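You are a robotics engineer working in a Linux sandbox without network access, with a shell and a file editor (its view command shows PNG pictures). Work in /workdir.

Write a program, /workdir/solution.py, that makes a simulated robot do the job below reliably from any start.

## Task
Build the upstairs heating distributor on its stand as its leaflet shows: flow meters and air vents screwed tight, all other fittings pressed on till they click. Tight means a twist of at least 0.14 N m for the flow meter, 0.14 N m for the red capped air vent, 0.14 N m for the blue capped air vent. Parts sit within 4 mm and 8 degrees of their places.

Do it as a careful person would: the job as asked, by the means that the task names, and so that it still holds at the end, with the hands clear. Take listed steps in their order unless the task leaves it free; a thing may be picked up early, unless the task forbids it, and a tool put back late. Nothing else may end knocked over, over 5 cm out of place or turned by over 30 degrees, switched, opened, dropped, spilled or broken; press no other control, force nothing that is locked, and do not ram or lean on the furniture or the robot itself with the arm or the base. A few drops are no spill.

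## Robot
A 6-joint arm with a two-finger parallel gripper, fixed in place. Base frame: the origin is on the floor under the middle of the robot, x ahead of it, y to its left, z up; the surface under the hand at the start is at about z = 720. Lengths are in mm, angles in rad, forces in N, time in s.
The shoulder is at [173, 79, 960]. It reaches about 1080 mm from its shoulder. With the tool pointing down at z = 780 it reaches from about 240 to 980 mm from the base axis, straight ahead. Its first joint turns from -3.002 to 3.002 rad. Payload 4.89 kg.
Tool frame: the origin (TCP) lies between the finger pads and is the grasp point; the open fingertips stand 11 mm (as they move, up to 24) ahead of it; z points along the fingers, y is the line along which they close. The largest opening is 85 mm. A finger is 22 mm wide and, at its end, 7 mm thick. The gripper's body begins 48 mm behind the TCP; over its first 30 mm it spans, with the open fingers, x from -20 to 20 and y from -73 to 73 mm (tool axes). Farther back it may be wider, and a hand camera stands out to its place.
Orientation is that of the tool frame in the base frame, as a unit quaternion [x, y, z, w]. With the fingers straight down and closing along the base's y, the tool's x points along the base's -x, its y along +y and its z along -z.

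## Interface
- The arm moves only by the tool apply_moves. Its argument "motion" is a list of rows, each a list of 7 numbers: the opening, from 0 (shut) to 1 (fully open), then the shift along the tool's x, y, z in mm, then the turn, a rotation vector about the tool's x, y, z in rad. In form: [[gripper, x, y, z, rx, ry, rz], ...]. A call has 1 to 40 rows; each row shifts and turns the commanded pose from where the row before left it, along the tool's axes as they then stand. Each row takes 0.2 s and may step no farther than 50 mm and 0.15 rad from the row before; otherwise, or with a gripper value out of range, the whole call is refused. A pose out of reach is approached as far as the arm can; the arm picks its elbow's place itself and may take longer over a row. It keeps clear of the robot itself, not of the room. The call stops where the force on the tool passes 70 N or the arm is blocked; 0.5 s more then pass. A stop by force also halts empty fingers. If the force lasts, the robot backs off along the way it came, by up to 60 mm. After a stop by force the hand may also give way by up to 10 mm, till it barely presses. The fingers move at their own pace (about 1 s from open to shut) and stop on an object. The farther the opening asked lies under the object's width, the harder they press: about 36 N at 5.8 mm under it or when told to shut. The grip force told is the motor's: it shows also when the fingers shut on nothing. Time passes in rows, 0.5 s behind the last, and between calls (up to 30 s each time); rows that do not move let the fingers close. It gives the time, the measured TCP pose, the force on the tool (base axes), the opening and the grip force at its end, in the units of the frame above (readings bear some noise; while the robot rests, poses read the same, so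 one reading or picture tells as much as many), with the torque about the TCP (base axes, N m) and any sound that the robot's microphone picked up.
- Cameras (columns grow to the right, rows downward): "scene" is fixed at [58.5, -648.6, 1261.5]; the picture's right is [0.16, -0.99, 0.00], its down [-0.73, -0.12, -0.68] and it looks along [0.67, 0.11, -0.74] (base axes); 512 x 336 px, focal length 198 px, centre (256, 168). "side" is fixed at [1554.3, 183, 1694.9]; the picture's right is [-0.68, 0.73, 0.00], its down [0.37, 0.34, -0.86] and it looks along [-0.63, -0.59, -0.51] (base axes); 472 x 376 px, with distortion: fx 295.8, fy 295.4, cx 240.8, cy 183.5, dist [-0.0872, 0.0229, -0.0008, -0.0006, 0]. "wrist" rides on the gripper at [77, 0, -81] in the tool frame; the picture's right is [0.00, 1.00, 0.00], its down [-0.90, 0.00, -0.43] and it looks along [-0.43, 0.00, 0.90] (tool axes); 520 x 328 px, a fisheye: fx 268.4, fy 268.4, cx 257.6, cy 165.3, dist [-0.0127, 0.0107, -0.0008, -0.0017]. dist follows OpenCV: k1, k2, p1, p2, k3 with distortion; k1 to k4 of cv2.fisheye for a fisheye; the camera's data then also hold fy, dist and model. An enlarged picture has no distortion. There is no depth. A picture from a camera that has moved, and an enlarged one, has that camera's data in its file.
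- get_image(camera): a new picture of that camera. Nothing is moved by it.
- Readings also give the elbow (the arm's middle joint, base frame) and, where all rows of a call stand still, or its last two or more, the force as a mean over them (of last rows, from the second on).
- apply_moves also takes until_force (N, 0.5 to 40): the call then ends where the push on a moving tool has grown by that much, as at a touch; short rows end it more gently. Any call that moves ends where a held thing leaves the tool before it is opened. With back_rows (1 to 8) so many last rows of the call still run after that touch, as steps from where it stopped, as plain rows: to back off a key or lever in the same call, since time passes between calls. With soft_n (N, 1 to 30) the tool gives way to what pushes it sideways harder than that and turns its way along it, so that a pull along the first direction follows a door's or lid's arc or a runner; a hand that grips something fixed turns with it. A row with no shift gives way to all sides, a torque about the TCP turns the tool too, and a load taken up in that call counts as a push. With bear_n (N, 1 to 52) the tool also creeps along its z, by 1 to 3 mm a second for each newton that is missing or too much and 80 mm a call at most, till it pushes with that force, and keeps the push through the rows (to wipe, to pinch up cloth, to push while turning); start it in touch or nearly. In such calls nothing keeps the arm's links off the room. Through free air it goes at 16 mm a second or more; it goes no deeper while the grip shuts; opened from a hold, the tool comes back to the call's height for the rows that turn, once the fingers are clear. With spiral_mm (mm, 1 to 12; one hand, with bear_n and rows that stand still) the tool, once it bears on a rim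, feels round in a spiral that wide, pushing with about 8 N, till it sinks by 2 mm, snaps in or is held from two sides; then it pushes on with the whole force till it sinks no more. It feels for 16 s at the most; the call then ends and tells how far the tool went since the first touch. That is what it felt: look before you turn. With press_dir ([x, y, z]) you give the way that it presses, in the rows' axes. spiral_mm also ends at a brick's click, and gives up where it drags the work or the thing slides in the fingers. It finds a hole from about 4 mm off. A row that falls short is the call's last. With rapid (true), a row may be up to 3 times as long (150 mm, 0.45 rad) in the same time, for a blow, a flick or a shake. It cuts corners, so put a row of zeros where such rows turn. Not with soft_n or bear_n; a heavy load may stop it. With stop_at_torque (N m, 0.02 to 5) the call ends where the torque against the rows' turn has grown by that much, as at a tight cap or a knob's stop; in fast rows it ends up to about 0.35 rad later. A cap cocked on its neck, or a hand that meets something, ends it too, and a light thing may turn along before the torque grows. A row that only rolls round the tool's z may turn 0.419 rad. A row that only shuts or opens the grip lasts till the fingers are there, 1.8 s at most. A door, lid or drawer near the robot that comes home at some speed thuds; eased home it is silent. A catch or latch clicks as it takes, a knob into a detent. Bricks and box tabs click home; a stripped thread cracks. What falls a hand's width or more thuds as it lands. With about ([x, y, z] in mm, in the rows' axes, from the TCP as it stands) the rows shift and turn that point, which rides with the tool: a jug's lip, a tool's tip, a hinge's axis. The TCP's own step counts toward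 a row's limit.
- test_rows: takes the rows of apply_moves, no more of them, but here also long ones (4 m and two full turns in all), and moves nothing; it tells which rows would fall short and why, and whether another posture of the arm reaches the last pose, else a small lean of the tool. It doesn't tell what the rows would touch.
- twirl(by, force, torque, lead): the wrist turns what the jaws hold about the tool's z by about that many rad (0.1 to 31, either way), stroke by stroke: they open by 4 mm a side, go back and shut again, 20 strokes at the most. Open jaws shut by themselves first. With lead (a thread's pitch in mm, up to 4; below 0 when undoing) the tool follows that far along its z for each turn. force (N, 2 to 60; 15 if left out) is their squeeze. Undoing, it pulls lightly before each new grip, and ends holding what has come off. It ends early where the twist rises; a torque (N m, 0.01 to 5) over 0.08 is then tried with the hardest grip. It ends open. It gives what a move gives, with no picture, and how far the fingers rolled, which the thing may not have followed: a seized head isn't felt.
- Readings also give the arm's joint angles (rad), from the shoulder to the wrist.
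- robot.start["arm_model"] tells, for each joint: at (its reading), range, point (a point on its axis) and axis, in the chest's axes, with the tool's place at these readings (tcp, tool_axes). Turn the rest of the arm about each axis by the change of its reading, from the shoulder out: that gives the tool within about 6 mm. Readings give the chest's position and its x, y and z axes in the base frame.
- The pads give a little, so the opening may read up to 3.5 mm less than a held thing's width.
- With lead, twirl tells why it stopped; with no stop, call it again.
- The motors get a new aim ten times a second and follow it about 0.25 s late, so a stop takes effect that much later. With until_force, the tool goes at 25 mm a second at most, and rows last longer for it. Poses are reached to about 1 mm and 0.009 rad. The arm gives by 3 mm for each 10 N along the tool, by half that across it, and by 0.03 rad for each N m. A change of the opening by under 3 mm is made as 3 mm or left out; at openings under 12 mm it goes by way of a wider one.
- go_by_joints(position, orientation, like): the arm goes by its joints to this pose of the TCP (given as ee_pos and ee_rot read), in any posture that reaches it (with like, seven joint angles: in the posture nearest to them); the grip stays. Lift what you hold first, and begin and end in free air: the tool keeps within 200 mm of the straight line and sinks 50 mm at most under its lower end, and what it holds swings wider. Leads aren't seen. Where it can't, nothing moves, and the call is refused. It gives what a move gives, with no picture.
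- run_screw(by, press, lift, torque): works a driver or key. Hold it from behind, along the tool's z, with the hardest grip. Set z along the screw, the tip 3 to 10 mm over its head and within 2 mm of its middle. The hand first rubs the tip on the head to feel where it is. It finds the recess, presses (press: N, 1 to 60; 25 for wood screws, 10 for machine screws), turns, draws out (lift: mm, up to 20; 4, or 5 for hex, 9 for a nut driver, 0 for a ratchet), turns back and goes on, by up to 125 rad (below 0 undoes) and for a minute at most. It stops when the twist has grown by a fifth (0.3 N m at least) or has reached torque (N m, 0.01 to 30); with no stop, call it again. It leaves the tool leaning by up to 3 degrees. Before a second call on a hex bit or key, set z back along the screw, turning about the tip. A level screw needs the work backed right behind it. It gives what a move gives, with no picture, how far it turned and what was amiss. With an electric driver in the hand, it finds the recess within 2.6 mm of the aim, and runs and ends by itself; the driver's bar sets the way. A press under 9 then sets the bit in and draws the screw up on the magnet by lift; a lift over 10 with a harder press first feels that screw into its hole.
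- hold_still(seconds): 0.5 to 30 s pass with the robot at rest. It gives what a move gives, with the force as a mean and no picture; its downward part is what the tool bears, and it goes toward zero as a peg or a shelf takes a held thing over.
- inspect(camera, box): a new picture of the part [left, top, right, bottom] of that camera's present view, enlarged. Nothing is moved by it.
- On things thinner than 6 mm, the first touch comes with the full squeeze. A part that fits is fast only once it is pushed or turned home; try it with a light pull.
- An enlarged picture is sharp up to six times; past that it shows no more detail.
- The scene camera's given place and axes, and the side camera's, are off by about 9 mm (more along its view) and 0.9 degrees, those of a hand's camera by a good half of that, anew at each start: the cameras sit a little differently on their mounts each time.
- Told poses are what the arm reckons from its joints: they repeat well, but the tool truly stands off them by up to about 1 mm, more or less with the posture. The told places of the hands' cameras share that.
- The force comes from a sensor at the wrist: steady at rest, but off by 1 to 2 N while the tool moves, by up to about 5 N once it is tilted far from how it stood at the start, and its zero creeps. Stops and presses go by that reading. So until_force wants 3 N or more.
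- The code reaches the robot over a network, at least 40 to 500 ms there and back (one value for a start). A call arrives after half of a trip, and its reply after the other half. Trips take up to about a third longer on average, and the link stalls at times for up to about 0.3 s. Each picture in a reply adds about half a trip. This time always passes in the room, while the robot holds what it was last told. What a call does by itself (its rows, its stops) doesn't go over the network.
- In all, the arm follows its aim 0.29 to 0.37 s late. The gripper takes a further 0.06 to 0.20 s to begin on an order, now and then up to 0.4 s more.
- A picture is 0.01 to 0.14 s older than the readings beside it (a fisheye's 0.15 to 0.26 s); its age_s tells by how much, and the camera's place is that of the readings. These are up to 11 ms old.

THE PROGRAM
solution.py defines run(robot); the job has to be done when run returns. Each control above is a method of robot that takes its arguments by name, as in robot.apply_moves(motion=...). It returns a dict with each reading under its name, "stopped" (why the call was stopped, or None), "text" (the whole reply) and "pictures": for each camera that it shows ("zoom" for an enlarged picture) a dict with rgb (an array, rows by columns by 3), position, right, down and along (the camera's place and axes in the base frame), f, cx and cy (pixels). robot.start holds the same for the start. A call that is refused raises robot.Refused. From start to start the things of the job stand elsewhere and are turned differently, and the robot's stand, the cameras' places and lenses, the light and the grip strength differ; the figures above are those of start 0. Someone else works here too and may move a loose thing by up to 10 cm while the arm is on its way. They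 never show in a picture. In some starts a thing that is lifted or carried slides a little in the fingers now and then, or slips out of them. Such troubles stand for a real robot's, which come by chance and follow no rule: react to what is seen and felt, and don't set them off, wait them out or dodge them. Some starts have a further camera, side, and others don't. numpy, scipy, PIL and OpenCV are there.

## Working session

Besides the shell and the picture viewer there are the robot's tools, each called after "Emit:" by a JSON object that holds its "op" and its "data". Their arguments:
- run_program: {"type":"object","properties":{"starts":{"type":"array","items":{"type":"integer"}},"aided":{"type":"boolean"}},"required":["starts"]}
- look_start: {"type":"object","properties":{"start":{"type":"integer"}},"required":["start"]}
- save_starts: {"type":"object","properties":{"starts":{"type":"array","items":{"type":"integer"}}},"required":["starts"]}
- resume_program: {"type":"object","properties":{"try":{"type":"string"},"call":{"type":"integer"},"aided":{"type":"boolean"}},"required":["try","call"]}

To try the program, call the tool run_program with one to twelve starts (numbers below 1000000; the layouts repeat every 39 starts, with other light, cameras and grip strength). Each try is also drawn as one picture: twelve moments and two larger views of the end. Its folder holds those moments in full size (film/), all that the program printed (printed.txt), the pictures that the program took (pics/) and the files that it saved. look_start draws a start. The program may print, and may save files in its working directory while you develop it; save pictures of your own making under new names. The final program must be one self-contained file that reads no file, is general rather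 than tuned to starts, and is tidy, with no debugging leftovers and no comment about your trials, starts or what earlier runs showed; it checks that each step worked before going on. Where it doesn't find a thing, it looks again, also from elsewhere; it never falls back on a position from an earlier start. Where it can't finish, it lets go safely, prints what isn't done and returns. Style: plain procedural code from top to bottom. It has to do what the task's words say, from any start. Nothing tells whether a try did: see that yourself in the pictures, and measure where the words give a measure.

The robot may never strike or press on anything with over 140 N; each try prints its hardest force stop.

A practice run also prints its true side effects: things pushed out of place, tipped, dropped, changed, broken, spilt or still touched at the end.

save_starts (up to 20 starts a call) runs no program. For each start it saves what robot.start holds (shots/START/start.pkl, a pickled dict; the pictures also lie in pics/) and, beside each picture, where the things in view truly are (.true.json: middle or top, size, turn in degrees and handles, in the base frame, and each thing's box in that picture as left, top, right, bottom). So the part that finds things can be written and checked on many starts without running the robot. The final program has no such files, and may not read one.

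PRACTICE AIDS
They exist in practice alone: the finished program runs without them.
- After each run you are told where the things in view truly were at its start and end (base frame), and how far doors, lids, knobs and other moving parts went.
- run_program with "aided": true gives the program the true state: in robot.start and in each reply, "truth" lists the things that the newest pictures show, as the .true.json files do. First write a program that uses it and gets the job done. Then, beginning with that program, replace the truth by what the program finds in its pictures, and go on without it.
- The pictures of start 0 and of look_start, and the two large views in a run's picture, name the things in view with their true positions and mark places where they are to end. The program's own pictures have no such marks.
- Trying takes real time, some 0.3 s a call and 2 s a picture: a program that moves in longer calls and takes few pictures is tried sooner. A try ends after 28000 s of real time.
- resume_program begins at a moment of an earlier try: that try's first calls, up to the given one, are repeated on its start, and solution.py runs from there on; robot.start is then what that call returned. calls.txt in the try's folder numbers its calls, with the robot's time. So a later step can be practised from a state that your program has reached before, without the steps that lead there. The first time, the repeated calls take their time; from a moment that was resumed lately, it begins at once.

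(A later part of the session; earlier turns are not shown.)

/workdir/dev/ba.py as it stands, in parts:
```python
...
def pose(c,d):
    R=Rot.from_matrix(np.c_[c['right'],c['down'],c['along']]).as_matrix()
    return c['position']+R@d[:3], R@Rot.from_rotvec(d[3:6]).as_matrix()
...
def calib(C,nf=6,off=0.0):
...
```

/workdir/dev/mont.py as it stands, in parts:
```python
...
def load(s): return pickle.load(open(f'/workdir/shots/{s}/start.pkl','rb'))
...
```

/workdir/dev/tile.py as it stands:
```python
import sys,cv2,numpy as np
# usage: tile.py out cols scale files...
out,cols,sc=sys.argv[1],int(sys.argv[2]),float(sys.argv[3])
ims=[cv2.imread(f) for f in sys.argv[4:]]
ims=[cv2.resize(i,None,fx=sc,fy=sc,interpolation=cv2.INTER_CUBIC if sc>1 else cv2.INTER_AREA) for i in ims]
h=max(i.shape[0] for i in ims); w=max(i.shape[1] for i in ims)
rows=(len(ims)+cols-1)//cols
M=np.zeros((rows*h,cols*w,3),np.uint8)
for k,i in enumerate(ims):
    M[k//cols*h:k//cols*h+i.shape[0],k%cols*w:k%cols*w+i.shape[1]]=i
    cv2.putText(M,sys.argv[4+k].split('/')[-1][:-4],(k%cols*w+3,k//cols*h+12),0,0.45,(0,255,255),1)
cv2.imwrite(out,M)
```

Emit:
{"op": "run_program", "data": {"starts": [1,4,13,15,26,36], "aided": true}}

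```text
start 1: the program ran to its end; ended at 96 s after 46 calls; force stops 0; side effects: none; picture: runs/013_start1/film.png
truly, at the start (base frame, mm): flow bar middle [677.0, -512.0, 750.0], turned 45.0 degrees; return bar middle [721.0, -556.0, 750.0], turned 45.0 degrees; saddle clip middle [397.0, -735.0, 731.0], turned -178.0 degrees; saddle clip middle [400.0, -404.0, 731.0], turned -165.0 degrees; saddle clip middle [439.0, -535.0, 731.0], turned -19.0 degrees; saddle clip middle [360.0, -491.0, 731.0], turned -171.0 degrees; flow meter middle [703.0, -133.0, 733.0], turned -101.0 degrees; flow meter middle [649.0, -177.0, 733.0], turned 67.0 degrees; flow meter middle [904.0, -231.0, 733.0], turned 130.0 degrees; flow meter middle [862.0, -164.0, 733.0], turned 138.0 degrees; red capped air vent middle [965.0, -114.0, 735.0], turned -8.0 degrees; blue capped air vent middle [424.0, -868.0, 735.0], turned -4.0 degrees; valve actuator middle [836.0, -310.0, 740.0], turned -38.0 degrees; valve actuator middle [750.0, -60.0, 740.0], turned 22.0 degrees; valve actuator middle [777.0, -171.0, 740.0], turned -107.0 degrees; valve actuator middle [963.0, -330.0, 740.0], turned -140.0 degrees
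truly, at the end (base frame, mm): flow bar middle [677.0, -512.0, 750.0], turned 45.0 degrees; return bar middle [721.0, -556.0, 750.0], turned 45.0 degrees; saddle clip middle [397.0, -735.0, 731.0], turned -178.0 degrees; saddle clip middle [400.0, -404.0, 731.0], turned -165.0 degrees; saddle clip middle [439.0, -535.0, 731.0], turned -19.0 degrees; saddle clip middle [360.0, -491.0, 731.0], turned -171.0 degrees; flow meter middle [703.0, -133.0, 733.0], turned -101.0 degrees; flow meter middle [649.0, -177.0, 733.0], turned 67.0 degrees; flow meter middle [904.0, -231.0, 733.0], turned 130.0 degrees; flow meter middle [862.0, -164.0, 733.0], turned 138.0 degrees; red capped air vent middle [965.0, -114.0, 735.0], turned -8.0 degrees; blue capped air vent middle [424.0, -868.0, 735.0], turned -4.0 degrees; valve actuator middle [836.0, -310.0, 740.0], turned -38.0 degrees; valve actuator middle [750.0, -60.0, 740.0], turned 22.0 degrees; valve actuator middle [777.0, -171.0, 740.0], turned -107.0 degrees; valve actuator middle [963.0, -330.0, 740.0], turned -140.0 degrees
wall 1798313168.8173869 1798313260.4007797 sim 94.4

start 4: the program ran to its end; ended at 89 s after 47 calls; force stops 0; side effects: none; picture: runs/013_start4/film.png
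truly, at the start (base frame, mm): flow bar middle [510.0, -216.0, 750.0], turned -90.0 degrees; return bar middle [447.0, -216.0, 750.0], turned -90.0 degrees; saddle clip middle [781.0, -112.0, 731.0], turned 155.0 degrees; saddle clip middle [781.0, -1.0, 731.0], turned 106.0 degrees; saddle clip middle [661.0, 68.0, 731.0], turned 89.0 degrees; saddle clip middle [803.0, 171.0, 731.0], turned 104.0 degrees; flow meter middle [608.0, -545.0, 733.0], turned -171.0 degrees; flow meter middle [463.0, -487.0, 733.0], turned -92.0 degrees; flow meter middle [402.0, -481.0, 733.0], turned 128.0 degrees; flow meter middle [688.0, -582.0, 733.0], turned 154.0 degrees; red capped air vent middle [719.0, -484.0, 735.0], turned 132.0 degrees; blue capped air vent middle [667.0, 119.0, 735.0], turned -165.0 degrees; valve actuator middle [783.0, -391.0, 740.0], turned 10.0 degrees; valve actuator middle [447.0, -644.0, 740.0], turned 116.0 degrees; valve actuator middle [652.0, -687.0, 740.0], turned 145.0 degrees; valve actuator middle [524.0, -500.0, 740.0], turned 134.0 degrees
truly, at the end (base frame, mm): flow bar middle [510.0, -216.0, 750.0], turned -90.0 degrees; return bar middle [447.0, -216.0, 750.0], turned -90.0 degrees; saddle clip middle [781.0, -112.0, 731.0], turned 155.0 degrees; saddle clip middle [781.0, -1.0, 731.0], turned 106.0 degrees; saddle clip middle [661.0, 68.0, 731.0], turned 89.0 degrees; saddle clip middle [803.0, 171.0, 731.0], turned 104.0 degrees; flow meter middle [608.0, -545.0, 733.0], turned -171.0 degrees; flow meter middle [463.0, -487.0, 733.0], turned -92.0 degrees; flow meter middle [402.0, -481.0, 733.0], turned 128.0 degrees; flow meter middle [688.0, -582.0, 733.0], turned 154.0 degrees; red capped air vent middle [719.0, -484.0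, 735.0], turned 132.0 degrees; blue capped air vent middle [667.0, 119.0, 735.0], turned -165.0 degrees; valve actuator middle [783.0, -391.0, 740.0], turned 10.0 degrees; valve actuator middle [447.0, -644.0, 740.0], turned 116.0 degrees; valve actuator middle [652.0, -687.0, 740.0], turned 145.0 degrees; valve actuator middle [524.0, -500.0, 740.0], turned 134.0 degrees
wall 1798313137.03089 1798313235.8245697 sim 88.4

start 13: the program ran to its end; ended at 71 s after 46 calls; force stops 0; side effects: none; picture: runs/013_start13/film.png
truly, at the start (base frame, mm): flow bar middle [747.0, -441.0, 750.0], turned 45.0 degrees; return bar middle [792.0, -486.0, 750.0], turned 45.0 degrees; saddle clip middle [553.0, -531.0, 731.0], turned -147.0 degrees; saddle clip middle [487.0, -602.0, 731.0], turned 48.0 degrees; saddle clip middle [510.0, -455.0, 731.0], turned -90.0 degrees; saddle clip middle [436.0, -377.0, 731.0], turned -166.0 degrees; flow meter middle [801.0, -27.0, 733.0], turned 147.0 degrees; flow meter middle [826.0, -169.0, 733.0], turned 88.0 degrees; flow meter middle [850.0, -99.0, 733.0], turned -178.0 degrees; flow meter middle [863.0, -235.0, 733.0], turned -116.0 degrees; red capped air vent middle [893.0, 21.0, 735.0], turned -69.0 degrees; blue capped air vent middle [654.0, -700.0, 735.0], turned 153.0 degrees; valve actuator middle [1022.0, -236.0, 740.0], turned 52.0 degrees; valve actuator middle [970.0, -300.0, 740.0], turned 58.0 degrees; valve actuator middle [997.0, -50.0, 740.0], turned 69.0 degrees; valve actuator middle [1089.0, -176.0, 740.0], turned -93.0 degrees
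truly, at the end (base frame, mm): flow bar middle [747.0, -441.0, 750.0], turned 45.0 degrees; return bar middle [792.0, -486.0, 750.0], turned 45.0 degrees; saddle clip middle [553.0, -531.0, 731.0], turned -147.0 degrees; saddle clip middle [487.0, -602.0, 731.0], turned 48.0 degrees; saddle clip middle [510.0, -455.0, 731.0], turned -90.0 degrees; saddle clip middle [436.0, -377.0, 731.0], turned -166.0 degrees; flow meter middle [801.0, -27.0, 733.0], turned 147.0 degrees; flow meter middle [826.0, -169.0, 733.0], turned 88.0 degrees; flow meter middle [850.0, -99.0, 733.0], turned -178.0 degrees; flow meter middle [863.0, -235.0, 733.0], turned -116.0 degrees; red capped air vent middle [893.0, 21.0, 735.0], turned -69.0 degrees; blue capped air vent middle [654.0, -700.0, 735.0], turned 153.0 degrees; valve actuator middle [1022.0, -236.0, 740.0], turned 52.0 degrees; valve actuator middle [970.0, -300.0, 740.0], turned 58.0 degrees; valve actuator middle [997.0, -50.0, 740.0], turned 69.0 degrees; valve actuator middle [1089.0, -176.0, 740.0], turned -93.0 degrees
wall 1798313135.8145728 1798313219.5739257 sim 70.3

start 15: the program ran to its end; ended at 72 s after 46 calls; force stops 0; side effects: none; picture: runs/013_start15/film.png
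truly, at the start (base frame, mm): flow bar middle [641.0, -476.0, 750.0], turned 45.0 degrees; return bar middle [772.0, -527.0, 749.0], turned 46.0 degrees; saddle clip middle [356.0, -536.0, 731.0], turned 119.0 degrees; saddle clip middle [596.0, -686.0, 731.0], turned -53.0 degrees; saddle clip middle [183.0, -542.0, 731.0], turned -139.0 degrees; saddle clip middle [432.0, -613.0, 731.0], turned -106.0 degrees; flow meter middle [852.0, 5.0, 733.0], turned -28.0 degrees; flow meter middle [888.0, -316.0, 733.0], turned 55.0 degrees; flow meter middle [658.0, -110.0, 733.0], turned -87.0 degrees; flow meter middle [699.0, -155.0, 733.0], turned -179.0 degrees; red capped air vent middle [769.0, 15.0, 735.0], turned 75.0 degrees; blue capped air vent middle [522.0, -714.0, 735.0], turned 88.0 degrees; valve actuator middle [811.0, -58.0, 740.0], turned 51.0 degrees; valve actuator middle [834.0, -149.0, 740.0], turned -15.0 degrees; valve actuator middle [549.0, -155.0, 740.0], turned 113.0 degrees; valve actuator middle [731.0, -43.0, 740.0], turned -109.0 degrees
truly, at the end (base frame, mm): flow bar middle [641.0, -476.0, 750.0], turned 45.0 degrees; return bar middle [772.0, -527.0, 749.0], turned 46.0 degrees; saddle clip middle [356.0, -536.0, 731.0], turned 119.0 degrees; saddle clip middle [596.0, -686.0, 731.0], turned -53.0 degrees; saddle clip middle [183.0, -542.0, 731.0], turned -139.0 degrees; saddle clip middle [432.0, -613.0, 731.0], turned -106.0 degrees; flow meter middle [852.0, 5.0, 733.0], turned -28.0 degrees; flow meter middle [888.0, -316.0, 733.0], turned 55.0 degrees; flow meter middle [658.0, -110.0, 733.0], turned -87.0 degrees; flow meter middle [699.0, -155.0, 733.0], turned -179.0 degrees; red capped air vent middle [769.0, 15.0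, 735.0], turned 75.0 degrees; blue capped air vent middle [522.0, -714.0, 735.0], turned 88.0 degrees; valve actuator middle [811.0, -58.0, 740.0], turned 51.0 degrees; valve actuator middle [834.0, -149.0, 740.0], turned -15.0 degrees; valve actuator middle [549.0, -155.0, 740.0], turned 113.0 degrees; valve actuator middle [731.0, -43.0, 740.0], turned -109.0 degrees
wall 1798313166.2698517 1798313251.8608003 sim 71.1

start 26: the program ran to its end; ended at 77 s after 46 calls; force stops 0; side effects: none; picture: runs/013_start26/film.png
truly, at the start (base frame, mm): flow bar middle [677.0, -441.0, 750.0], turned 45.0 degrees; return bar middle [721.0, -486.0, 750.0], turned 45.0 degrees; saddle clip middle [481.0, -531.0, 731.0], turned 46.0 degrees; saddle clip middle [305.0, -632.0, 731.0], turned -153.0 degrees; saddle clip middle [222.0, -428.0, 731.0], turned -22.0 degrees; saddle clip middle [543.0, -665.0, 731.0], turned -144.0 degrees; flow meter middle [1005.0, -220.0, 733.0], turned 100.0 degrees; flow meter middle [763.0, -16.0, 733.0], turned -10.0 degrees; flow meter middle [910.0, -65.0, 733.0], turned -150.0 degrees; flow meter middle [924.0, -154.0, 733.0], turned -72.0 degrees; red capped air vent middle [863.0, -22.0, 735.0], turned -131.0 degrees; blue capped air vent middle [270.0, -368.0, 735.0], turned 47.0 degrees; valve actuator middle [883.0, -285.0, 740.0], turned -72.0 degrees; valve actuator middle [790.0, -145.0, 740.0], turned -114.0 degrees; valve actuator middle [825.0, 50.0, 740.0], turned 126.0 degrees; valve actuator middle [720.0, -83.0, 740.0], turned -96.0 degrees
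truly, at the end (base frame, mm): flow bar middle [677.0, -441.0, 750.0], turned 45.0 degrees; return bar middle [721.0, -486.0, 750.0], turned 45.0 degrees; saddle clip middle [481.0, -531.0, 731.0], turned 46.0 degrees; saddle clip middle [305.0, -632.0, 731.0], turned -153.0 degrees; saddle clip middle [222.0, -428.0, 731.0], turned -22.0 degrees; saddle clip middle [543.0, -665.0, 731.0], turned -144.0 degrees; flow meter middle [1005.0, -220.0, 733.0], turned 100.0 degrees; flow meter middle [763.0, -16.0, 733.0], turned -10.0 degrees; flow meter middle [910.0, -65.0, 733.0], turned -150.0 degrees; flow meter middle [924.0, -154.0, 733.0], turned -72.0 degrees; red capped air vent middle [863.0, -22.0, 735.0], turned -131.0 degrees; blue capped air vent middle [270.0, -368.0, 735.0], turned 47.0 degrees; valve actuator middle [883.0, -285.0, 740.0], turned -72.0 degrees; valve actuator middle [790.0, -145.0, 740.0], turned -114.0 degrees; valve actuator middle [825.0, 50.0, 740.0], turned 126.0 degrees; valve actuator middle [720.0, -83.0, 740.0], turned -96.0 degrees
wall 1798313135.300857 1798313221.5380185 sim 76.6

start 36: the program ran to its end; ended at 79 s after 46 calls; force stops 0; side effects: none; picture: runs/013_start36/film.png
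truly, at the start (base frame, mm): flow bar middle [841.0, 166.0, 750.0], turned 90.0 degrees; return bar middle [904.0, 166.0, 750.0], turned 90.0 degrees; saddle clip middle [686.0, -112.0, 731.0], turned -112.0 degrees; saddle clip middle [514.0, -161.0, 731.0], turned -151.0 degrees; saddle clip middle [573.0, 95.0, 731.0], turned 83.0 degrees; saddle clip middle [854.0, -86.0, 731.0], turned 4.0 degrees; flow meter middle [737.0, 404.0, 733.0], turned 73.0 degrees; flow meter middle [574.0, 196.0, 733.0], turned -176.0 degrees; flow meter middle [974.0, 293.0, 733.0], turned 29.0 degrees; flow meter middle [794.0, 411.0, 733.0], turned 146.0 degrees; red capped air vent middle [814.0, 604.0, 735.0], turned 11.0 degrees; blue capped air vent middle [912.0, -119.0, 735.0], turned 12.0 degrees; valve actuator middle [578.0, 286.0, 740.0], turned -121.0 degrees; valve actuator middle [870.0, 435.0, 740.0], turned 114.0 degrees; valve actuator middle [512.0, 570.0, 740.0], turned -22.0 degrees; valve actuator middle [722.0, 488.0, 740.0], turned -50.0 degrees
truly, at the end (base frame, mm): flow bar middle [841.0, 166.0, 750.0], turned 90.0 degrees; return bar middle [904.0, 166.0, 750.0], turned 90.0 degrees; saddle clip middle [686.0, -112.0, 731.0], turned -112.0 degrees; saddle clip middle [514.0, -161.0, 731.0], turned -151.0 degrees; saddle clip middle [573.0, 95.0, 731.0], turned 83.0 degrees; saddle clip middle [854.0, -86.0, 731.0], turned 4.0 degrees; flow meter middle [737.0, 404.0, 733.0], turned 73.0 degrees; flow meter middle [574.0, 196.0, 733.0], turned -176.0 degrees; flow meter middle [974.0, 293.0, 733.0], turned 29.0 degrees; flow meter middle [794.0, 411.0, 733.0], turned 146.0 degrees; red capped air vent middle [814.0, 604.0, 735.0], turned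 11.0 degrees; blue capped air vent middle [912.0, -119.0, 735.0], turned 12.0 degrees; valve actuator middle [578.0, 286.0, 740.0], turned -121.0 degrees; valve actuator middle [870.0, 435.0, 740.0], turned 114.0 degrees; valve actuator middle [512.0, 570.0, 740.0], turned -22.0 degrees; valve actuator middle [722.0, 488.0, 740.0], turned -50.0 degrees
wall 1798313135.0755012 1798313221.3393407 sim 77.9
```

```bash
ls /workdir/runs; ls /workdir/runs/012*
```

```text
002_start1
004_start6
005_start18
006_start18
007_start18
008_start18
009_start18
010_start18
011_start18
013_start1
013_start13
013_start15
013_start26
013_start36
013_start4ls: cannot access '/workdir/runs/012*': No such file or directory
```

```bash
cd /workdir; ls runs/013_start13; python dev/tile.py view/a.png 6 0.62 $(ls runs/013_start13/pics/*zoom.png); python dev/tile.py view/b.png 3 1 $(for s in 1 4 13 15 26 36; do ls runs/013_start$s/pics/*zoom.png | head -1; done)
```

```text
calls.txt
film
film.png
log.pkl
pics
printed.txt
solution.py
```

View /workdir/view/a.png

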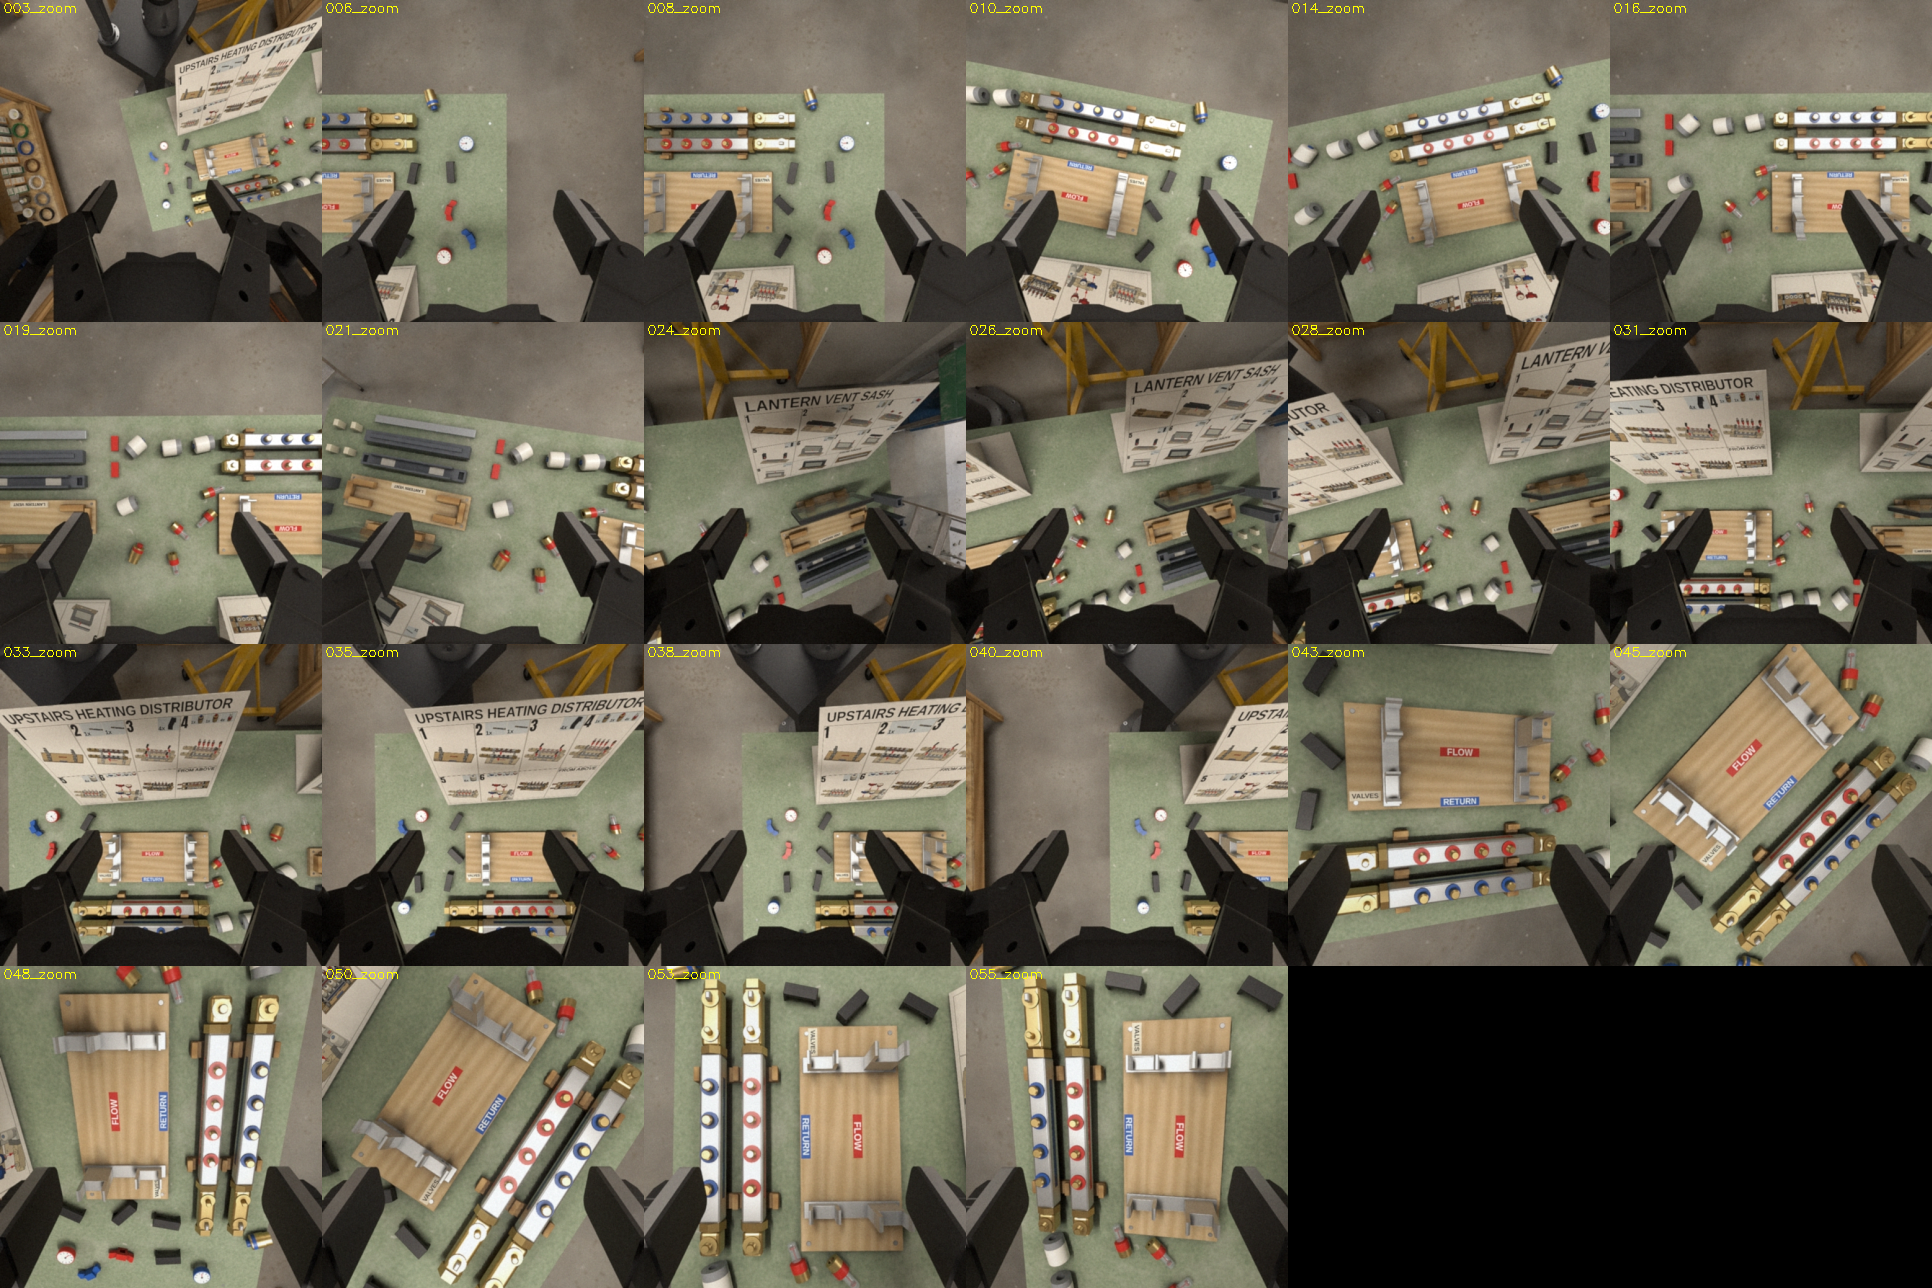

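View /workdir/view/b.png

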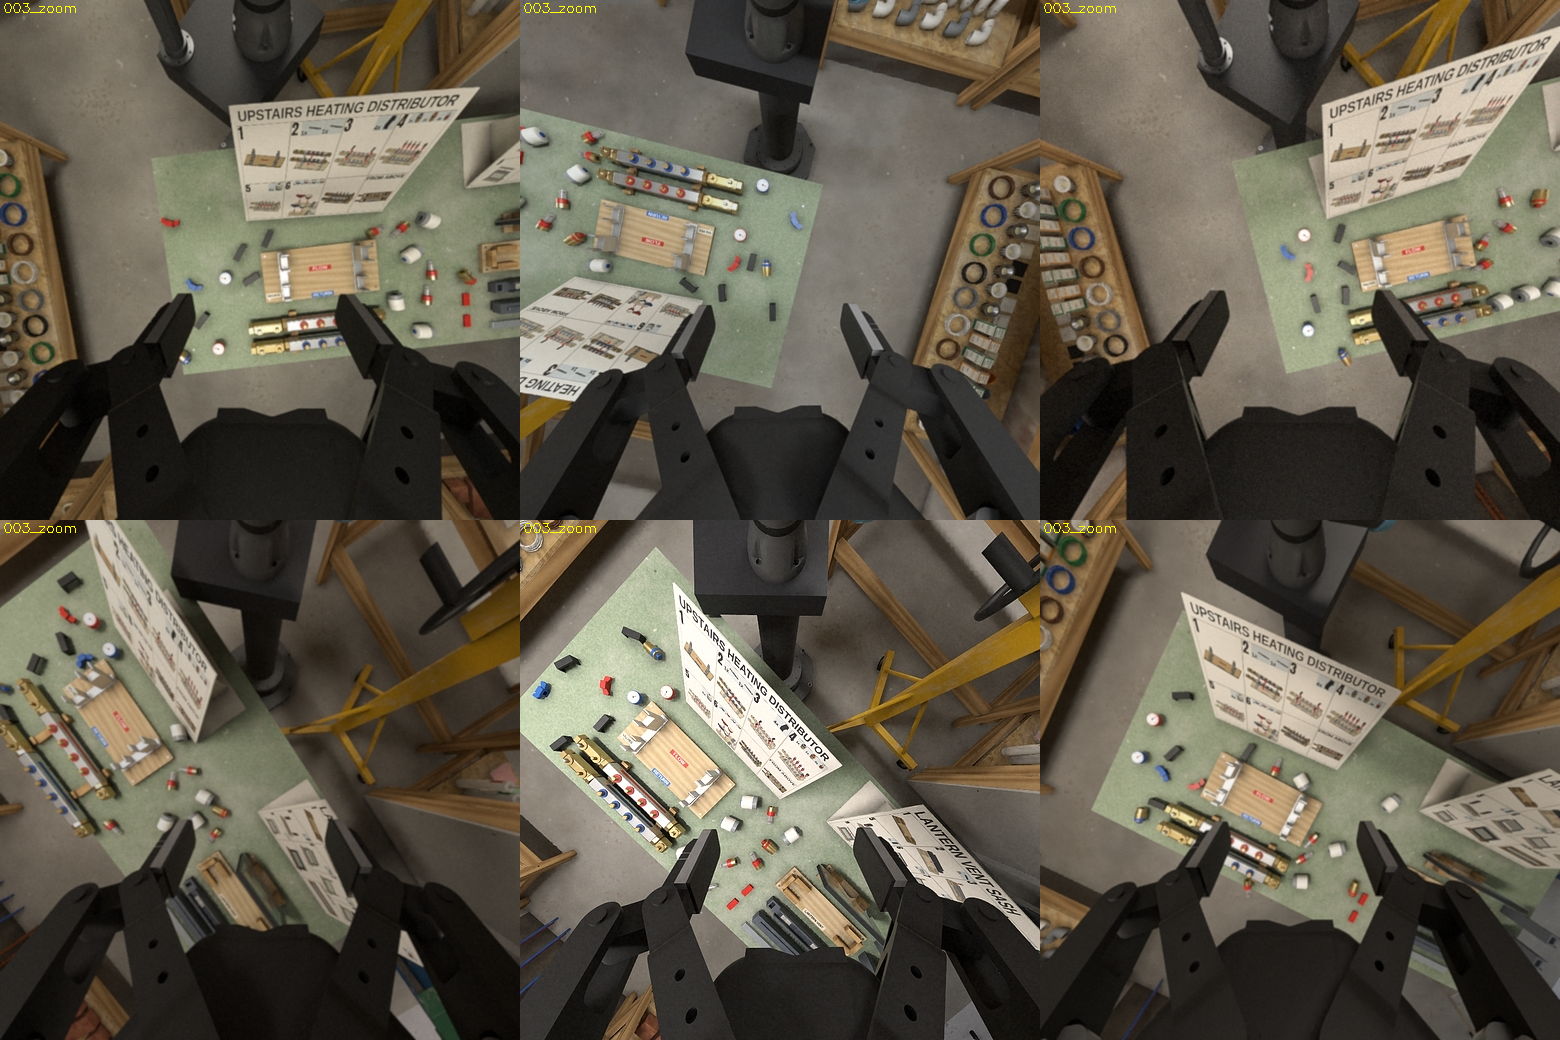

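```bash
cd /workdir; cat > dev/t1.py <<'E'
import sys; sys.path.insert(0,'dev')
import pickle,numpy as np,cv2,time
from scipy.spatial.transform import Rotation as Rot
import ba
for s in (1,4,13,15,26,36):
    L=pickle.load(open(f'runs/013_start{s}/log.pkl','rb'))
    A=[]
    for tag,r in L[1:]:
        w=r['pictures']['zoom']; Rc=np.c_[w['right'],w['down'],w['along']]
        A.append(np.r_[Rc.T@(np.array(r['ee_pos'])-w['position'])])
    print(s,np.mean(A,0).round(2),np.std(A,0).round(2))
    C=[r['pictures']['zoom'] for tag,r in L[1:]]
    t=time.time()
    for name,sub in (('all',C[1:]),('C',C[-6:]),('AB',C[1:-6])):
        print(name,end=' '); d,M=ba.calib(sub,6,.5)
    print(time.time()-t)
E
python dev/t1.py 2>&1 | sed 's/\[(710.*(716, [0-9]*), \(.*\)(723.*(729, [0-9]*), \(.*\)(735.*/   \1 | \2/'
```

```text
Traceback (most recent call last):
  File "/workdir/dev/t1.py", line 10, in <module>
    A.append(np.r_[Rc.T@(np.array(r['ee_pos'])-w['position'])])
                                  ~^^^^^^^^^^
KeyError: 'ee_pos'
```

```bash
cd /workdir; python - <<'E'
import pickle
L=pickle.load(open(f'runs/013_start1/log.pkl','rb'))
r=L[2][1]; print(r.keys(), r['text']); print([ (t['name']) for t in r['truth']]); print(r['truth'][0])
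E
sed -i '/A.append/d; /print(s,np.mean/d' dev/t1.py; python dev/t1.py 2>&1 | sed 's/\[(710.*(716, [0-9]*), \(.*\)(723.*(729, [0-9]*), \(.*\)(735.*/   \1 | \2/'
```

```text
dict_keys(['stopped', 'text', '1.10 times; it has an f, cx and cy of its own', 'truth', 'pictures']) 1.10 times; it has an f, cx and cy of its own
['flow bar', 'return bar', 'saddle clip', 'saddle clip', 'saddle clip', 'saddle clip', 'flow meter', 'flow meter', 'flow meter', 'flow meter', 'red capped air vent', 'blue capped air vent', 'valve actuator', 'valve actuator', 'valve actuator', 'valve actuator']
{'name': 'flow bar', 'centre': [677.0, -512.0, 750.0], 'size': [417.0, 41.0, 58.0], 'yaw': 45.0, 'tilt': 0, 'foot_top_z': [721.0, 779.0]}
all 7499 med 0.35755614499636207 [-3.6214e+00  3.6858e+00  4.5731e+00  3.4000e-03 -2.4000e-03 -4.4000e-03]
   (717, 69), (718, 88), (719, 201), (720, 273), (721, 137), (722, 66),  | (730, 160), (731, 508), (732, 1007), (733, 342), (734, 139), 
C 2125 med 0.25932879125198044 [-3.6341e+00  3.8411e+00  6.5476e+00  3.8000e-03 -2.3000e-03 -9.3000e-03]
   (717, 17), (718, 22), (719, 58), (720, 48), (721, 27), (722, 19),  | (730, 45), (731, 273), (732, 521), (733, 89), (734, 36), 
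AB 2769 med 0.38280470589302357 [-4.1299e+00  3.9971e+00  5.3183e+00  4.0000e-03 -1.7000e-03 -4.6000e-03]
   (717, 37), (718, 71), (719, 146), (720, 89), (721, 40), (722, 30),  | (730, 72), (731, 224), (732, 163), (733, 44), (734, 31), 
16.61550259590149
all 6763 med 0.43978521241383783 [ 2.5520e-01 -6.4883e+00 -7.6029e+00 -9.5000e-03  5.0000e-03  1.3400e-02]
   (717, 59), (718, 156), (719, 257), (720, 229), (721, 104), (722, 43),  | (730, 143), (731, 368), (732, 765), (733, 311), (734, 117), 
C 1777 med 0.34174091846062293 [-6.6410e-01 -6.4491e+00 -1.8202e+00 -9.6000e-03  6.9000e-03  5.4000e-03]
   (717, 12), (718, 27), (719, 56), (720, 47), (721, 28), (722, 16),  | (730, 61), (731, 130), (732, 289), (733, 135), (734, 43), 
AB 2480 med 0.4301144476135629 [ 4.0440e-01 -6.5089e+00 -7.0636e+00 -9.2000e-03  4.8000e-03  1.3400e-02]
   (717, 46), (718, 123), (719, 123), (720, 54), (721, 22), (722, 8),  | (730, 87), (731, 225), (732, 102), (733, 36), (734, 23), 
16.93894076347351
all 6490 med 0.3865100588438844 [ 1.5480e-01  5.9319e+00  6.9210e+00  6.0000e-04 -7.9000e-03  3.9000e-03]
   (717, 15), (718, 25), (719, 49), (720, 68), (721, 64), (722, 34),  | (730, 94), (731, 282), (732, 725), (733, 723), (734, 254), 
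C 1859 med 0.2252968060228959 [ 5.00900e-01  5.72220e+00  1.70359e+01  3.00000e-04 -8.70000e-03
  9.70000e-03]
   (717, 2), (718, 6), (719, 10), (720, 11), (721, 14), (722, 17),  | (730, 27), (731, 73), (732, 373), (733, 384), (734, 111), 
AB 2289 med 0.4352995261068802 [-2.9490e-01  6.2951e+00  5.2121e+00  1.1000e-03 -7.1000e-03  3.6000e-03]
   (717, 3), (718, 9), (719, 12), (720, 12), (721, 35), (722, 41),  | (730, 8), (731, 23), (732, 28), (733, 68), (734, 193), 
19.770148038864136
all 7745 med 0.3304013785820065 [-1.4358e+00 -2.7576e+00 -3.4101e+00 -9.9000e-03  3.4000e-03 -1.7000e-03]
   (717, 36), (718, 55), (719, 180), (720, 328), (721, 197), (722, 57),  | (730, 91), (731, 306), (732, 1052), (733, 778), (734, 167), 
C 2151 med 0.23926673621159006 [-1.4609 -2.7389 -3.1306 -0.0099  0.0035 -0.0085]
   (717, 6), (718, 16), (719, 34), (720, 55), (721, 23), (722, 15),  | (730, 36), (731, 126), (732, 399), (733, 333), (734, 64), 
AB 2960 med 0.3238670244315426 [-1.6544e+00 -2.3956e+00 -4.9959e+00 -9.1000e-03  3.8000e-03 -1.7000e-03]
   (717, 6), (718, 26), (719, 20), (720, 46), (721, 148), (722, 162),  | (730, 11), (731, 29), (732, 45), (733, 172), (734, 383), 
13.396305084228516
all 7629 med 0.40997946375816846 [-4.8651e+00 -7.1224e+00  4.1660e-01 -7.6000e-03  3.0000e-04  1.1600e-02]
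   (717, 230), (718, 540), (719, 656), (720, 351), (721, 133), (722, 68),  | (730, 225), (731, 464), (732, 276), (733, 85), (734, 62), 
C 1536 med 0.2902181728209491 [-4.5752e+00 -6.9100e+00  4.6434e+00 -7.4000e-03 -3.0000e-04  1.1100e-02]
   (717, 33), (718, 66), (719, 90), (720, 78), (721, 31), (722, 14),  | (730, 75), (731, 199), (732, 148), (733, 32), (734, 15), 
AB 3530 med 0.4209438655426441 [-4.9226e+00 -7.5643e+00  1.0661e+00 -8.1000e-03  4.0000e-04  1.1600e-02]
   (717, 265), (718, 415), (719, 227), (720, 92), (721, 55), (722, 30),  | (730, 94), (731, 108), (732, 18), (733, 25), (734, 10), 
16.372671127319336
all 8161 med 0.34228628700705577 [ 3.0903e+00 -3.2682e+00 -8.3845e+00  1.2000e-03  2.4000e-03  3.2000e-03]
   (717, 40), (718, 84), (719, 238), (720, 532), (721, 399), (722, 156),  | (730, 81), (731, 239), (732, 736), (733, 772), (734, 312), 
C 2066 med 0.2303823372515921 [ 3.24520e+00 -3.63790e+00 -1.15517e+01  4.00000e-04  2.10000e-03
  6.80000e-03]
   (717, 11), (718, 21), (719, 37), (720, 63), (721, 49), (722, 21),  | (730, 29), (731, 108), (732, 331), (733, 366), (734, 92), 
AB 3440 med 0.36366074147737815 [ 2.9782e+00 -3.6297e+00 -8.8294e+00  7.0000e-04  2.5000e-03  2.9000e-03]
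   (717, 13), (718, 30), (719, 83), (720, 255), (721, 326), (722, 142),  | (730, 18), (731, 34), (732, 99), (733, 255), (734, 102), 
15.165191411972046
```

```bash
cd /workdir; python - <<'E'
import pickle,numpy as np,glob,cv2
np.set_printoptions(precision=2,suppress=True,linewidth=200)
R=[]
for f in sorted(glob.glob('shots/*/start.pkl')):
    d=pickle.load(open(f,'rb')); im=cv2.GaussianBlur(d['pictures']['wrist']['rgb'].astype(np.float32),(0,0),1)
    L=np.log(im+6); a=L[...,0]-L[...,1]; b=L[...,2]-L[...,1]
    g=(a<-.04)&(a>-.3)&(b<-.05)&(b>-.45)&(im[...,1]>50)
    w=(im.min(2)>150)&(a>-.02)&(b>-.25)
    fg=np.zeros_like(g); fg[250:290,100:130]=1; fg[250:290,385:415]=1
    R.append([np.median(a[g]),np.median(b[g]),np.median(im[...,1][g]),*np.percentile(a[g],[10,90]),*np.percentile(b[g],[10,90]),np.median(a[w]) if w.sum()>200 else np.nan,np.median(b[w]) if w.sum()>200 else np.nan,np.mean(a[fg]),np.mean(b[fg]),np.mean(im[...,1][fg])])
R=np.array(R); print(np.nanpercentile(R,[0,10,50,90,100],axis=0))
print(R[:14])
print(d['text'])
E
```

```text
[[ -0.25  -0.35  57.74  -0.3   -0.09  -0.42  -0.27  -0.01  -0.18  -0.04  -0.24  20.01]
 [ -0.11  -0.26  83.47  -0.26  -0.06  -0.32  -0.22   0.02  -0.13   0.02  -0.18  27.4 ]
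 [ -0.06  -0.2  142.21  -0.07  -0.04  -0.23  -0.17   0.05  -0.09   0.07  -0.14  42.64]
 [ -0.04  -0.13 169.62  -0.05  -0.04  -0.19  -0.09   0.08  -0.06   0.12  -0.08  80.75]
 [ -0.04  -0.08 208.89  -0.05  -0.04  -0.14  -0.05   0.14  -0.01   0.15  -0.04  92.31]]
[[ -0.08  -0.17 169.62  -0.09  -0.05  -0.19  -0.15   0.02  -0.07   0.04  -0.13  35.79]
 [ -0.05  -0.22 171.36  -0.06  -0.04  -0.24  -0.21   0.05  -0.11   0.07  -0.16  33.91]
 [ -0.06  -0.12  85.59  -0.26  -0.04  -0.32  -0.06   0.09  -0.1    0.14  -0.19  29.85]
 [ -0.05  -0.25  61.15  -0.24  -0.04  -0.3   -0.22   0.07  -0.12   0.08  -0.16  53.09]
 [ -0.08  -0.24 173.96  -0.09  -0.06  -0.26  -0.2    0.02  -0.13   0.01  -0.13  35.09]
 [ -0.05  -0.19 174.57  -0.06  -0.04  -0.21  -0.17   0.04  -0.09   0.06  -0.1   54.01]
 [ -0.06  -0.21 154.62  -0.07  -0.05  -0.23  -0.2    0.04  -0.1    0.04  -0.13  72.53]
 [ -0.04  -0.21 156.97  -0.05  -0.04  -0.23  -0.19   0.06  -0.1    0.09  -0.13  29.57]
 [ -0.04  -0.26 165.12  -0.05  -0.04  -0.28  -0.25   0.05  -0.14   0.1   -0.22  44.46]
 [ -0.05  -0.24  83.47  -0.28  -0.04  -0.3   -0.2    0.05  -0.09   0.09  -0.16  49.96]
 [ -0.08  -0.13 152.03  -0.1   -0.06  -0.15  -0.1    0.01  -0.04   0.02  -0.04  36.9 ]
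 [ -0.07  -0.18 152.12  -0.08  -0.05  -0.22  -0.15   0.02  -0.08   0.04  -0.1   59.46]
 [ -0.07  -0.19  98.17  -0.11  -0.04  -0.23  -0.13   0.06  -0.08   0.09  -0.16  43.25]
 [ -0.05  -0.2  138.66  -0.06  -0.04  -0.21  -0.18   0.05  -0.08   0.09  -0.14  30.96]]
t: 0.0
ee_pos: [466.3, -379.5, 1047.6]
ee_rot: [0.0, 1.0, 0.0, 0.0]
ft_force: [0.0, 0.0, 0.0]
torque: [0.0, 0.0, 0.0]
width: 85.3
finger_force: 0.0
joint angles: [-0.995, 0.138, 0.0, 1.669, 1.806, 1.571, -0.995]
elbow: [98.1, -44.9, 1380.9]
chest position: [-0.2, 0.1, 959.8]
chest axes: [[1.0, 0.0, 0.0], [0.0, 1.0, 0.0], [0.0, 0.0, 1.0]]
```

```bash
cd /workdir; python - <<'E'
import pickle,numpy as np,glob,cv2
rows=[]
for s,k in ((13,6),(15,3),(26,13),(4,9)):
    L=pickle.load(open(f'runs/013_start{s}/log.pkl','rb')); im0=L[k][1]['pictures']['zoom']['rgb']
    im=cv2.GaussianBlur(im0.astype(np.float32),(0,0),.8); L=np.log(im+6); a=L[...,0]-L[...,1]; b=L[...,2]-L[...,1]
    f=lambda x:cv2.applyColorMap(np.clip(x*255,0,255).astype(np.uint8),cv2.COLORMAP_TURBO)
    rows.append(np.hstack([im0[...,::-1],f((a+.3)/.6),f((b+.5)/.6)])[:400])
cv2.imwrite('view/a.png',np.vstack(rows))
E
```

```text
(no output)
```

View /workdir/view/a.png

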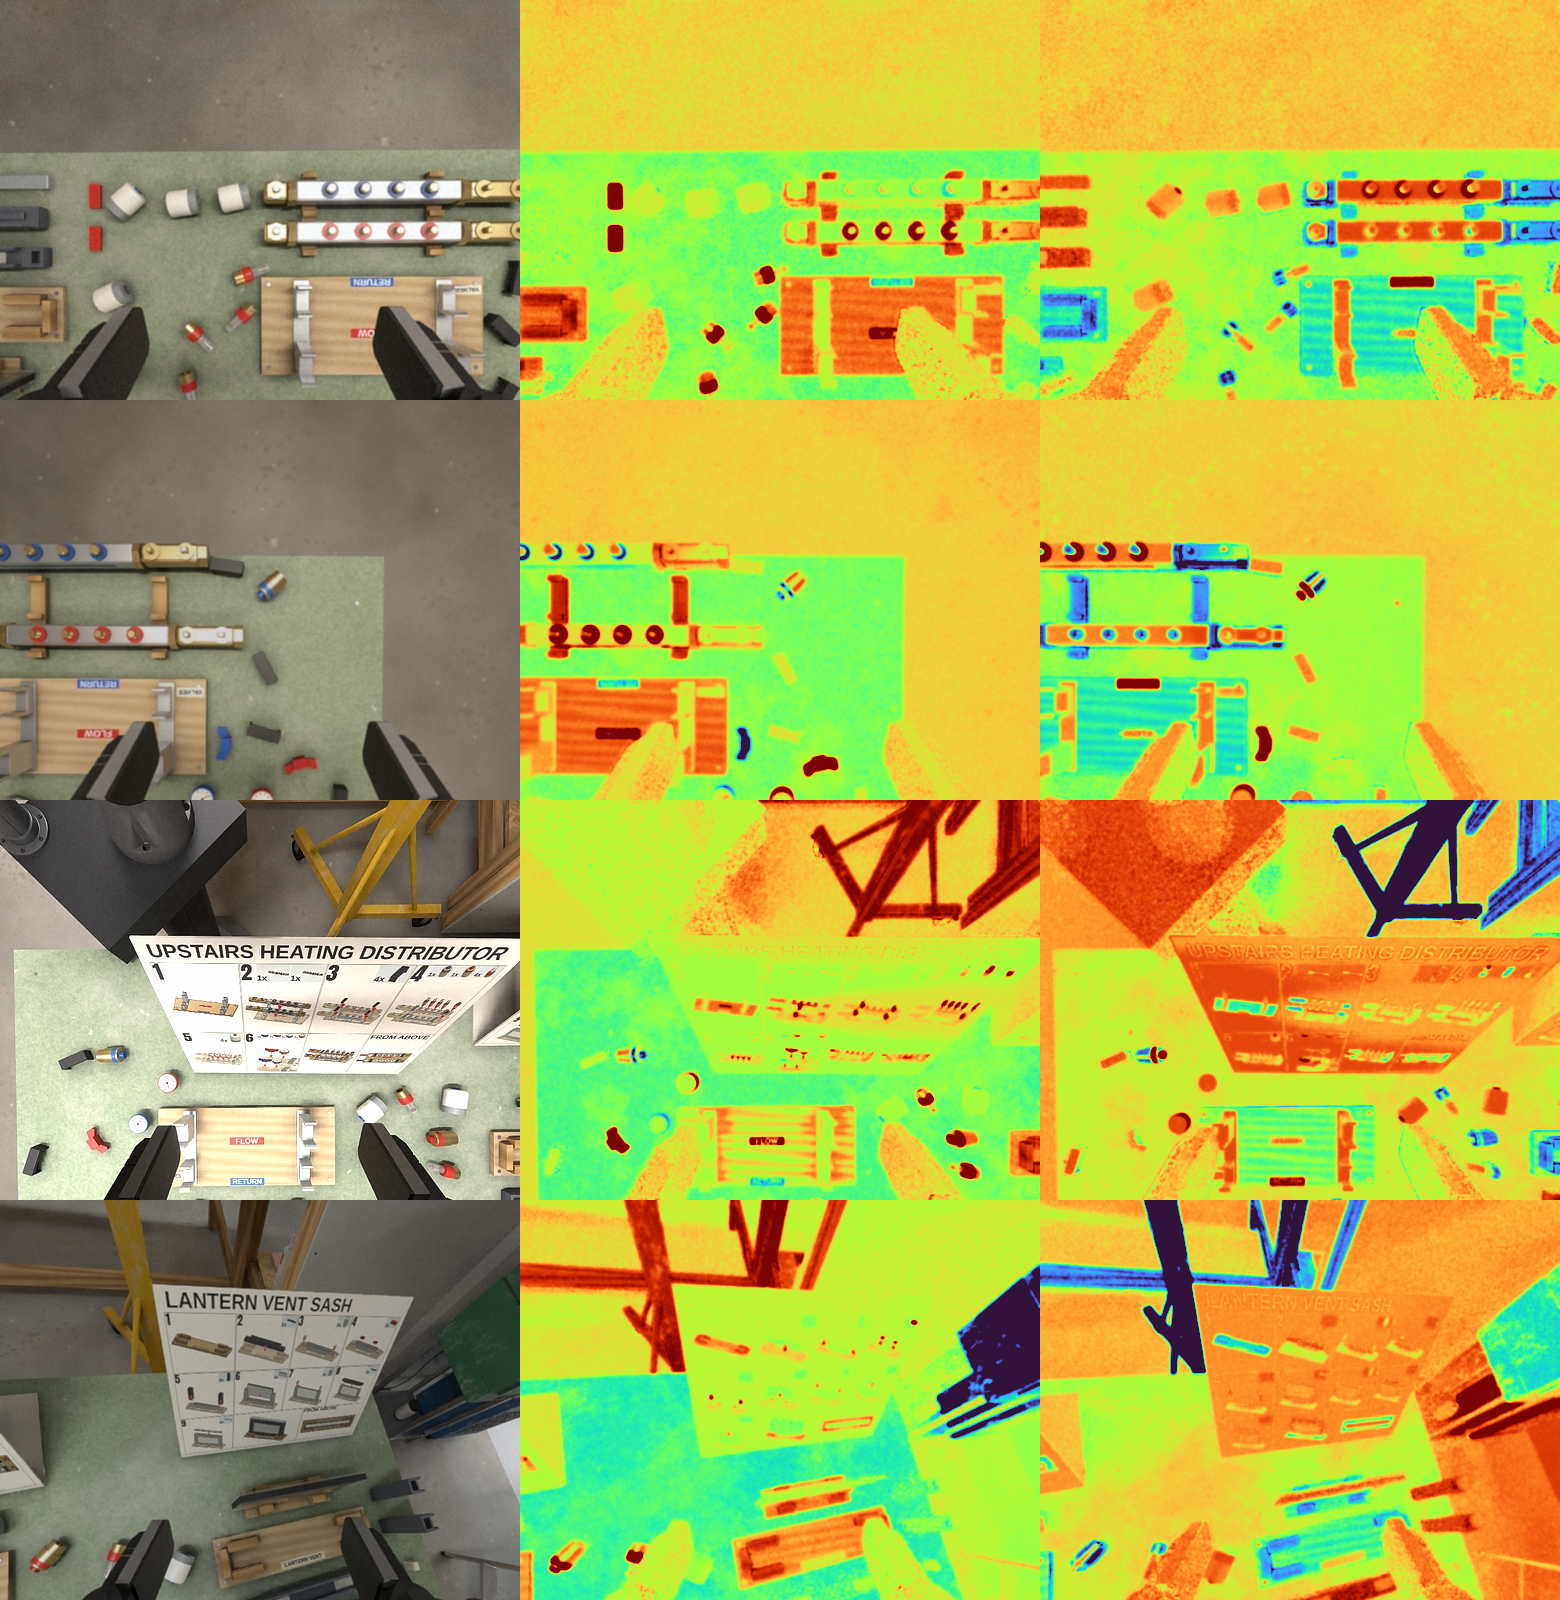

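```bash
cd /workdir; cat > dev/t2.py <<'E'
import sys; sys.path.insert(0,'dev')
import pickle,numpy as np,cv2,time,io,contextlib
import ba
from scipy import ndimage as ndi
Z=np.array([0,0,1.])
def ramp(x,a,b): return np.clip((x-a)/(b-a),0,1)
def K(c): return np.array([[c['f'],0,c['cx']-.5],[0,c['f'],c['cy']-.5],[0,0,1]])
def stereo(c1,c2,d):
    (p1,R1),(p2,R2)=ba.pose(c1,d),ba.pose(c2,d); B=np.linalg.norm(p2-p1); x=(p2-p1)/B
    y=np.cross(R1[:,2]+R2[:,2],x); y/=np.linalg.norm(y); R=np.c_[x,y,np.cross(x,y)]
    F=330; Kr=np.array([[F,0,520],[0,F,330],[0,0,1.]])
    ims=[cv2.warpPerspective(c['rgb'],Kr@R.T@Rc@np.linalg.inv(K(c)),(860,660)) for c,Rc in ((c1,R1),(c2,R2))]
    nd=16*int(F*B/200/16+1)
    sg=cv2.StereoSGBM_create(0,nd,5,P1=600,P2=3200,disp12MaxDiff=1,uniquenessRatio=12,speckleWindowSize=200,speckleRange=2,preFilterCap=31,mode=cv2.STEREO_SGBM_MODE_SGBM_3WAY)
    disp=sg.compute(*ims)/16
    v,u=np.nonzero((disp>20)&(ims[0].max(2)>0)); z=F*B/disp[v,u]
    P=p1+np.c_[(u-520)*z/F,(v-330)*z/F,z]@R.T
    return P,ims,disp
out=[]
for s in (13,4,26,15):
    L=pickle.load(open(f'runs/013_start{s}/log.pkl','rb'))
    C=[r['pictures']['zoom'] for tag,r in L[2:]]
    try: d=np.load(f'/tmp/d{s}.npy')
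    except Exception:
        with contextlib.redirect_stdout(io.StringIO()): d,_=ba.calib(C,6,.5)
        np.save(f'/tmp/d{s}.npy',d)
    T=[t for t in L[0][1]['truth'] if t['name']=='flow bar'][0]
    a=np.radians(T['yaw']); ex=np.array([np.cos(a),np.sin(a),0]); ey=np.cross(Z,ex); O=np.r_[T['centre'][:2],720]+34*ex+150*ey
    t=time.time(); Hs=[]
    for i in range(14):
        if i==6: continue
        P,ims,disp=stereo(C[i],C[i+1],d)
        Q=(P-O)@np.c_[ex,ey,Z]; ij=((Q[:,:2]+[600,400])/5).astype(int)
        ok=(ij>=0).all(1)&(ij[:,0]<300)&(ij[:,1]<220)&(Q[:,2]<340)
        H=np.full((220,300),-99.); np.maximum.at(H,(ij[ok,1],ij[ok,0]),Q[ok,2]); Hs.append(H)
        if s==13 and i==10: cv2.imwrite('view/b.png',np.hstack([ims[0][...,::-1],cv2.applyColorMap(np.clip(disp,0,255).astype(np.uint8),cv2.COLORMAP_TURBO)]))
    print(time.time()-t); Hs=np.sort(Hs,0)
    f=lambda H:cv2.resize(cv2.applyColorMap(np.clip((H[::-1]+20)*.75,0,255).astype(np.uint8),cv2.COLORMAP_TURBO),None,fx=2,fy=2,interpolation=0)
    out.append(np.hstack([f(Hs[-1]),f(Hs[-2])]))
cv2.imwrite('view/a.png',np.vstack(out))
E
python dev/t2.py
```

```text
1.9099245071411133
1.8831591606140137
1.8804340362548828
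1.8673779964447021
```

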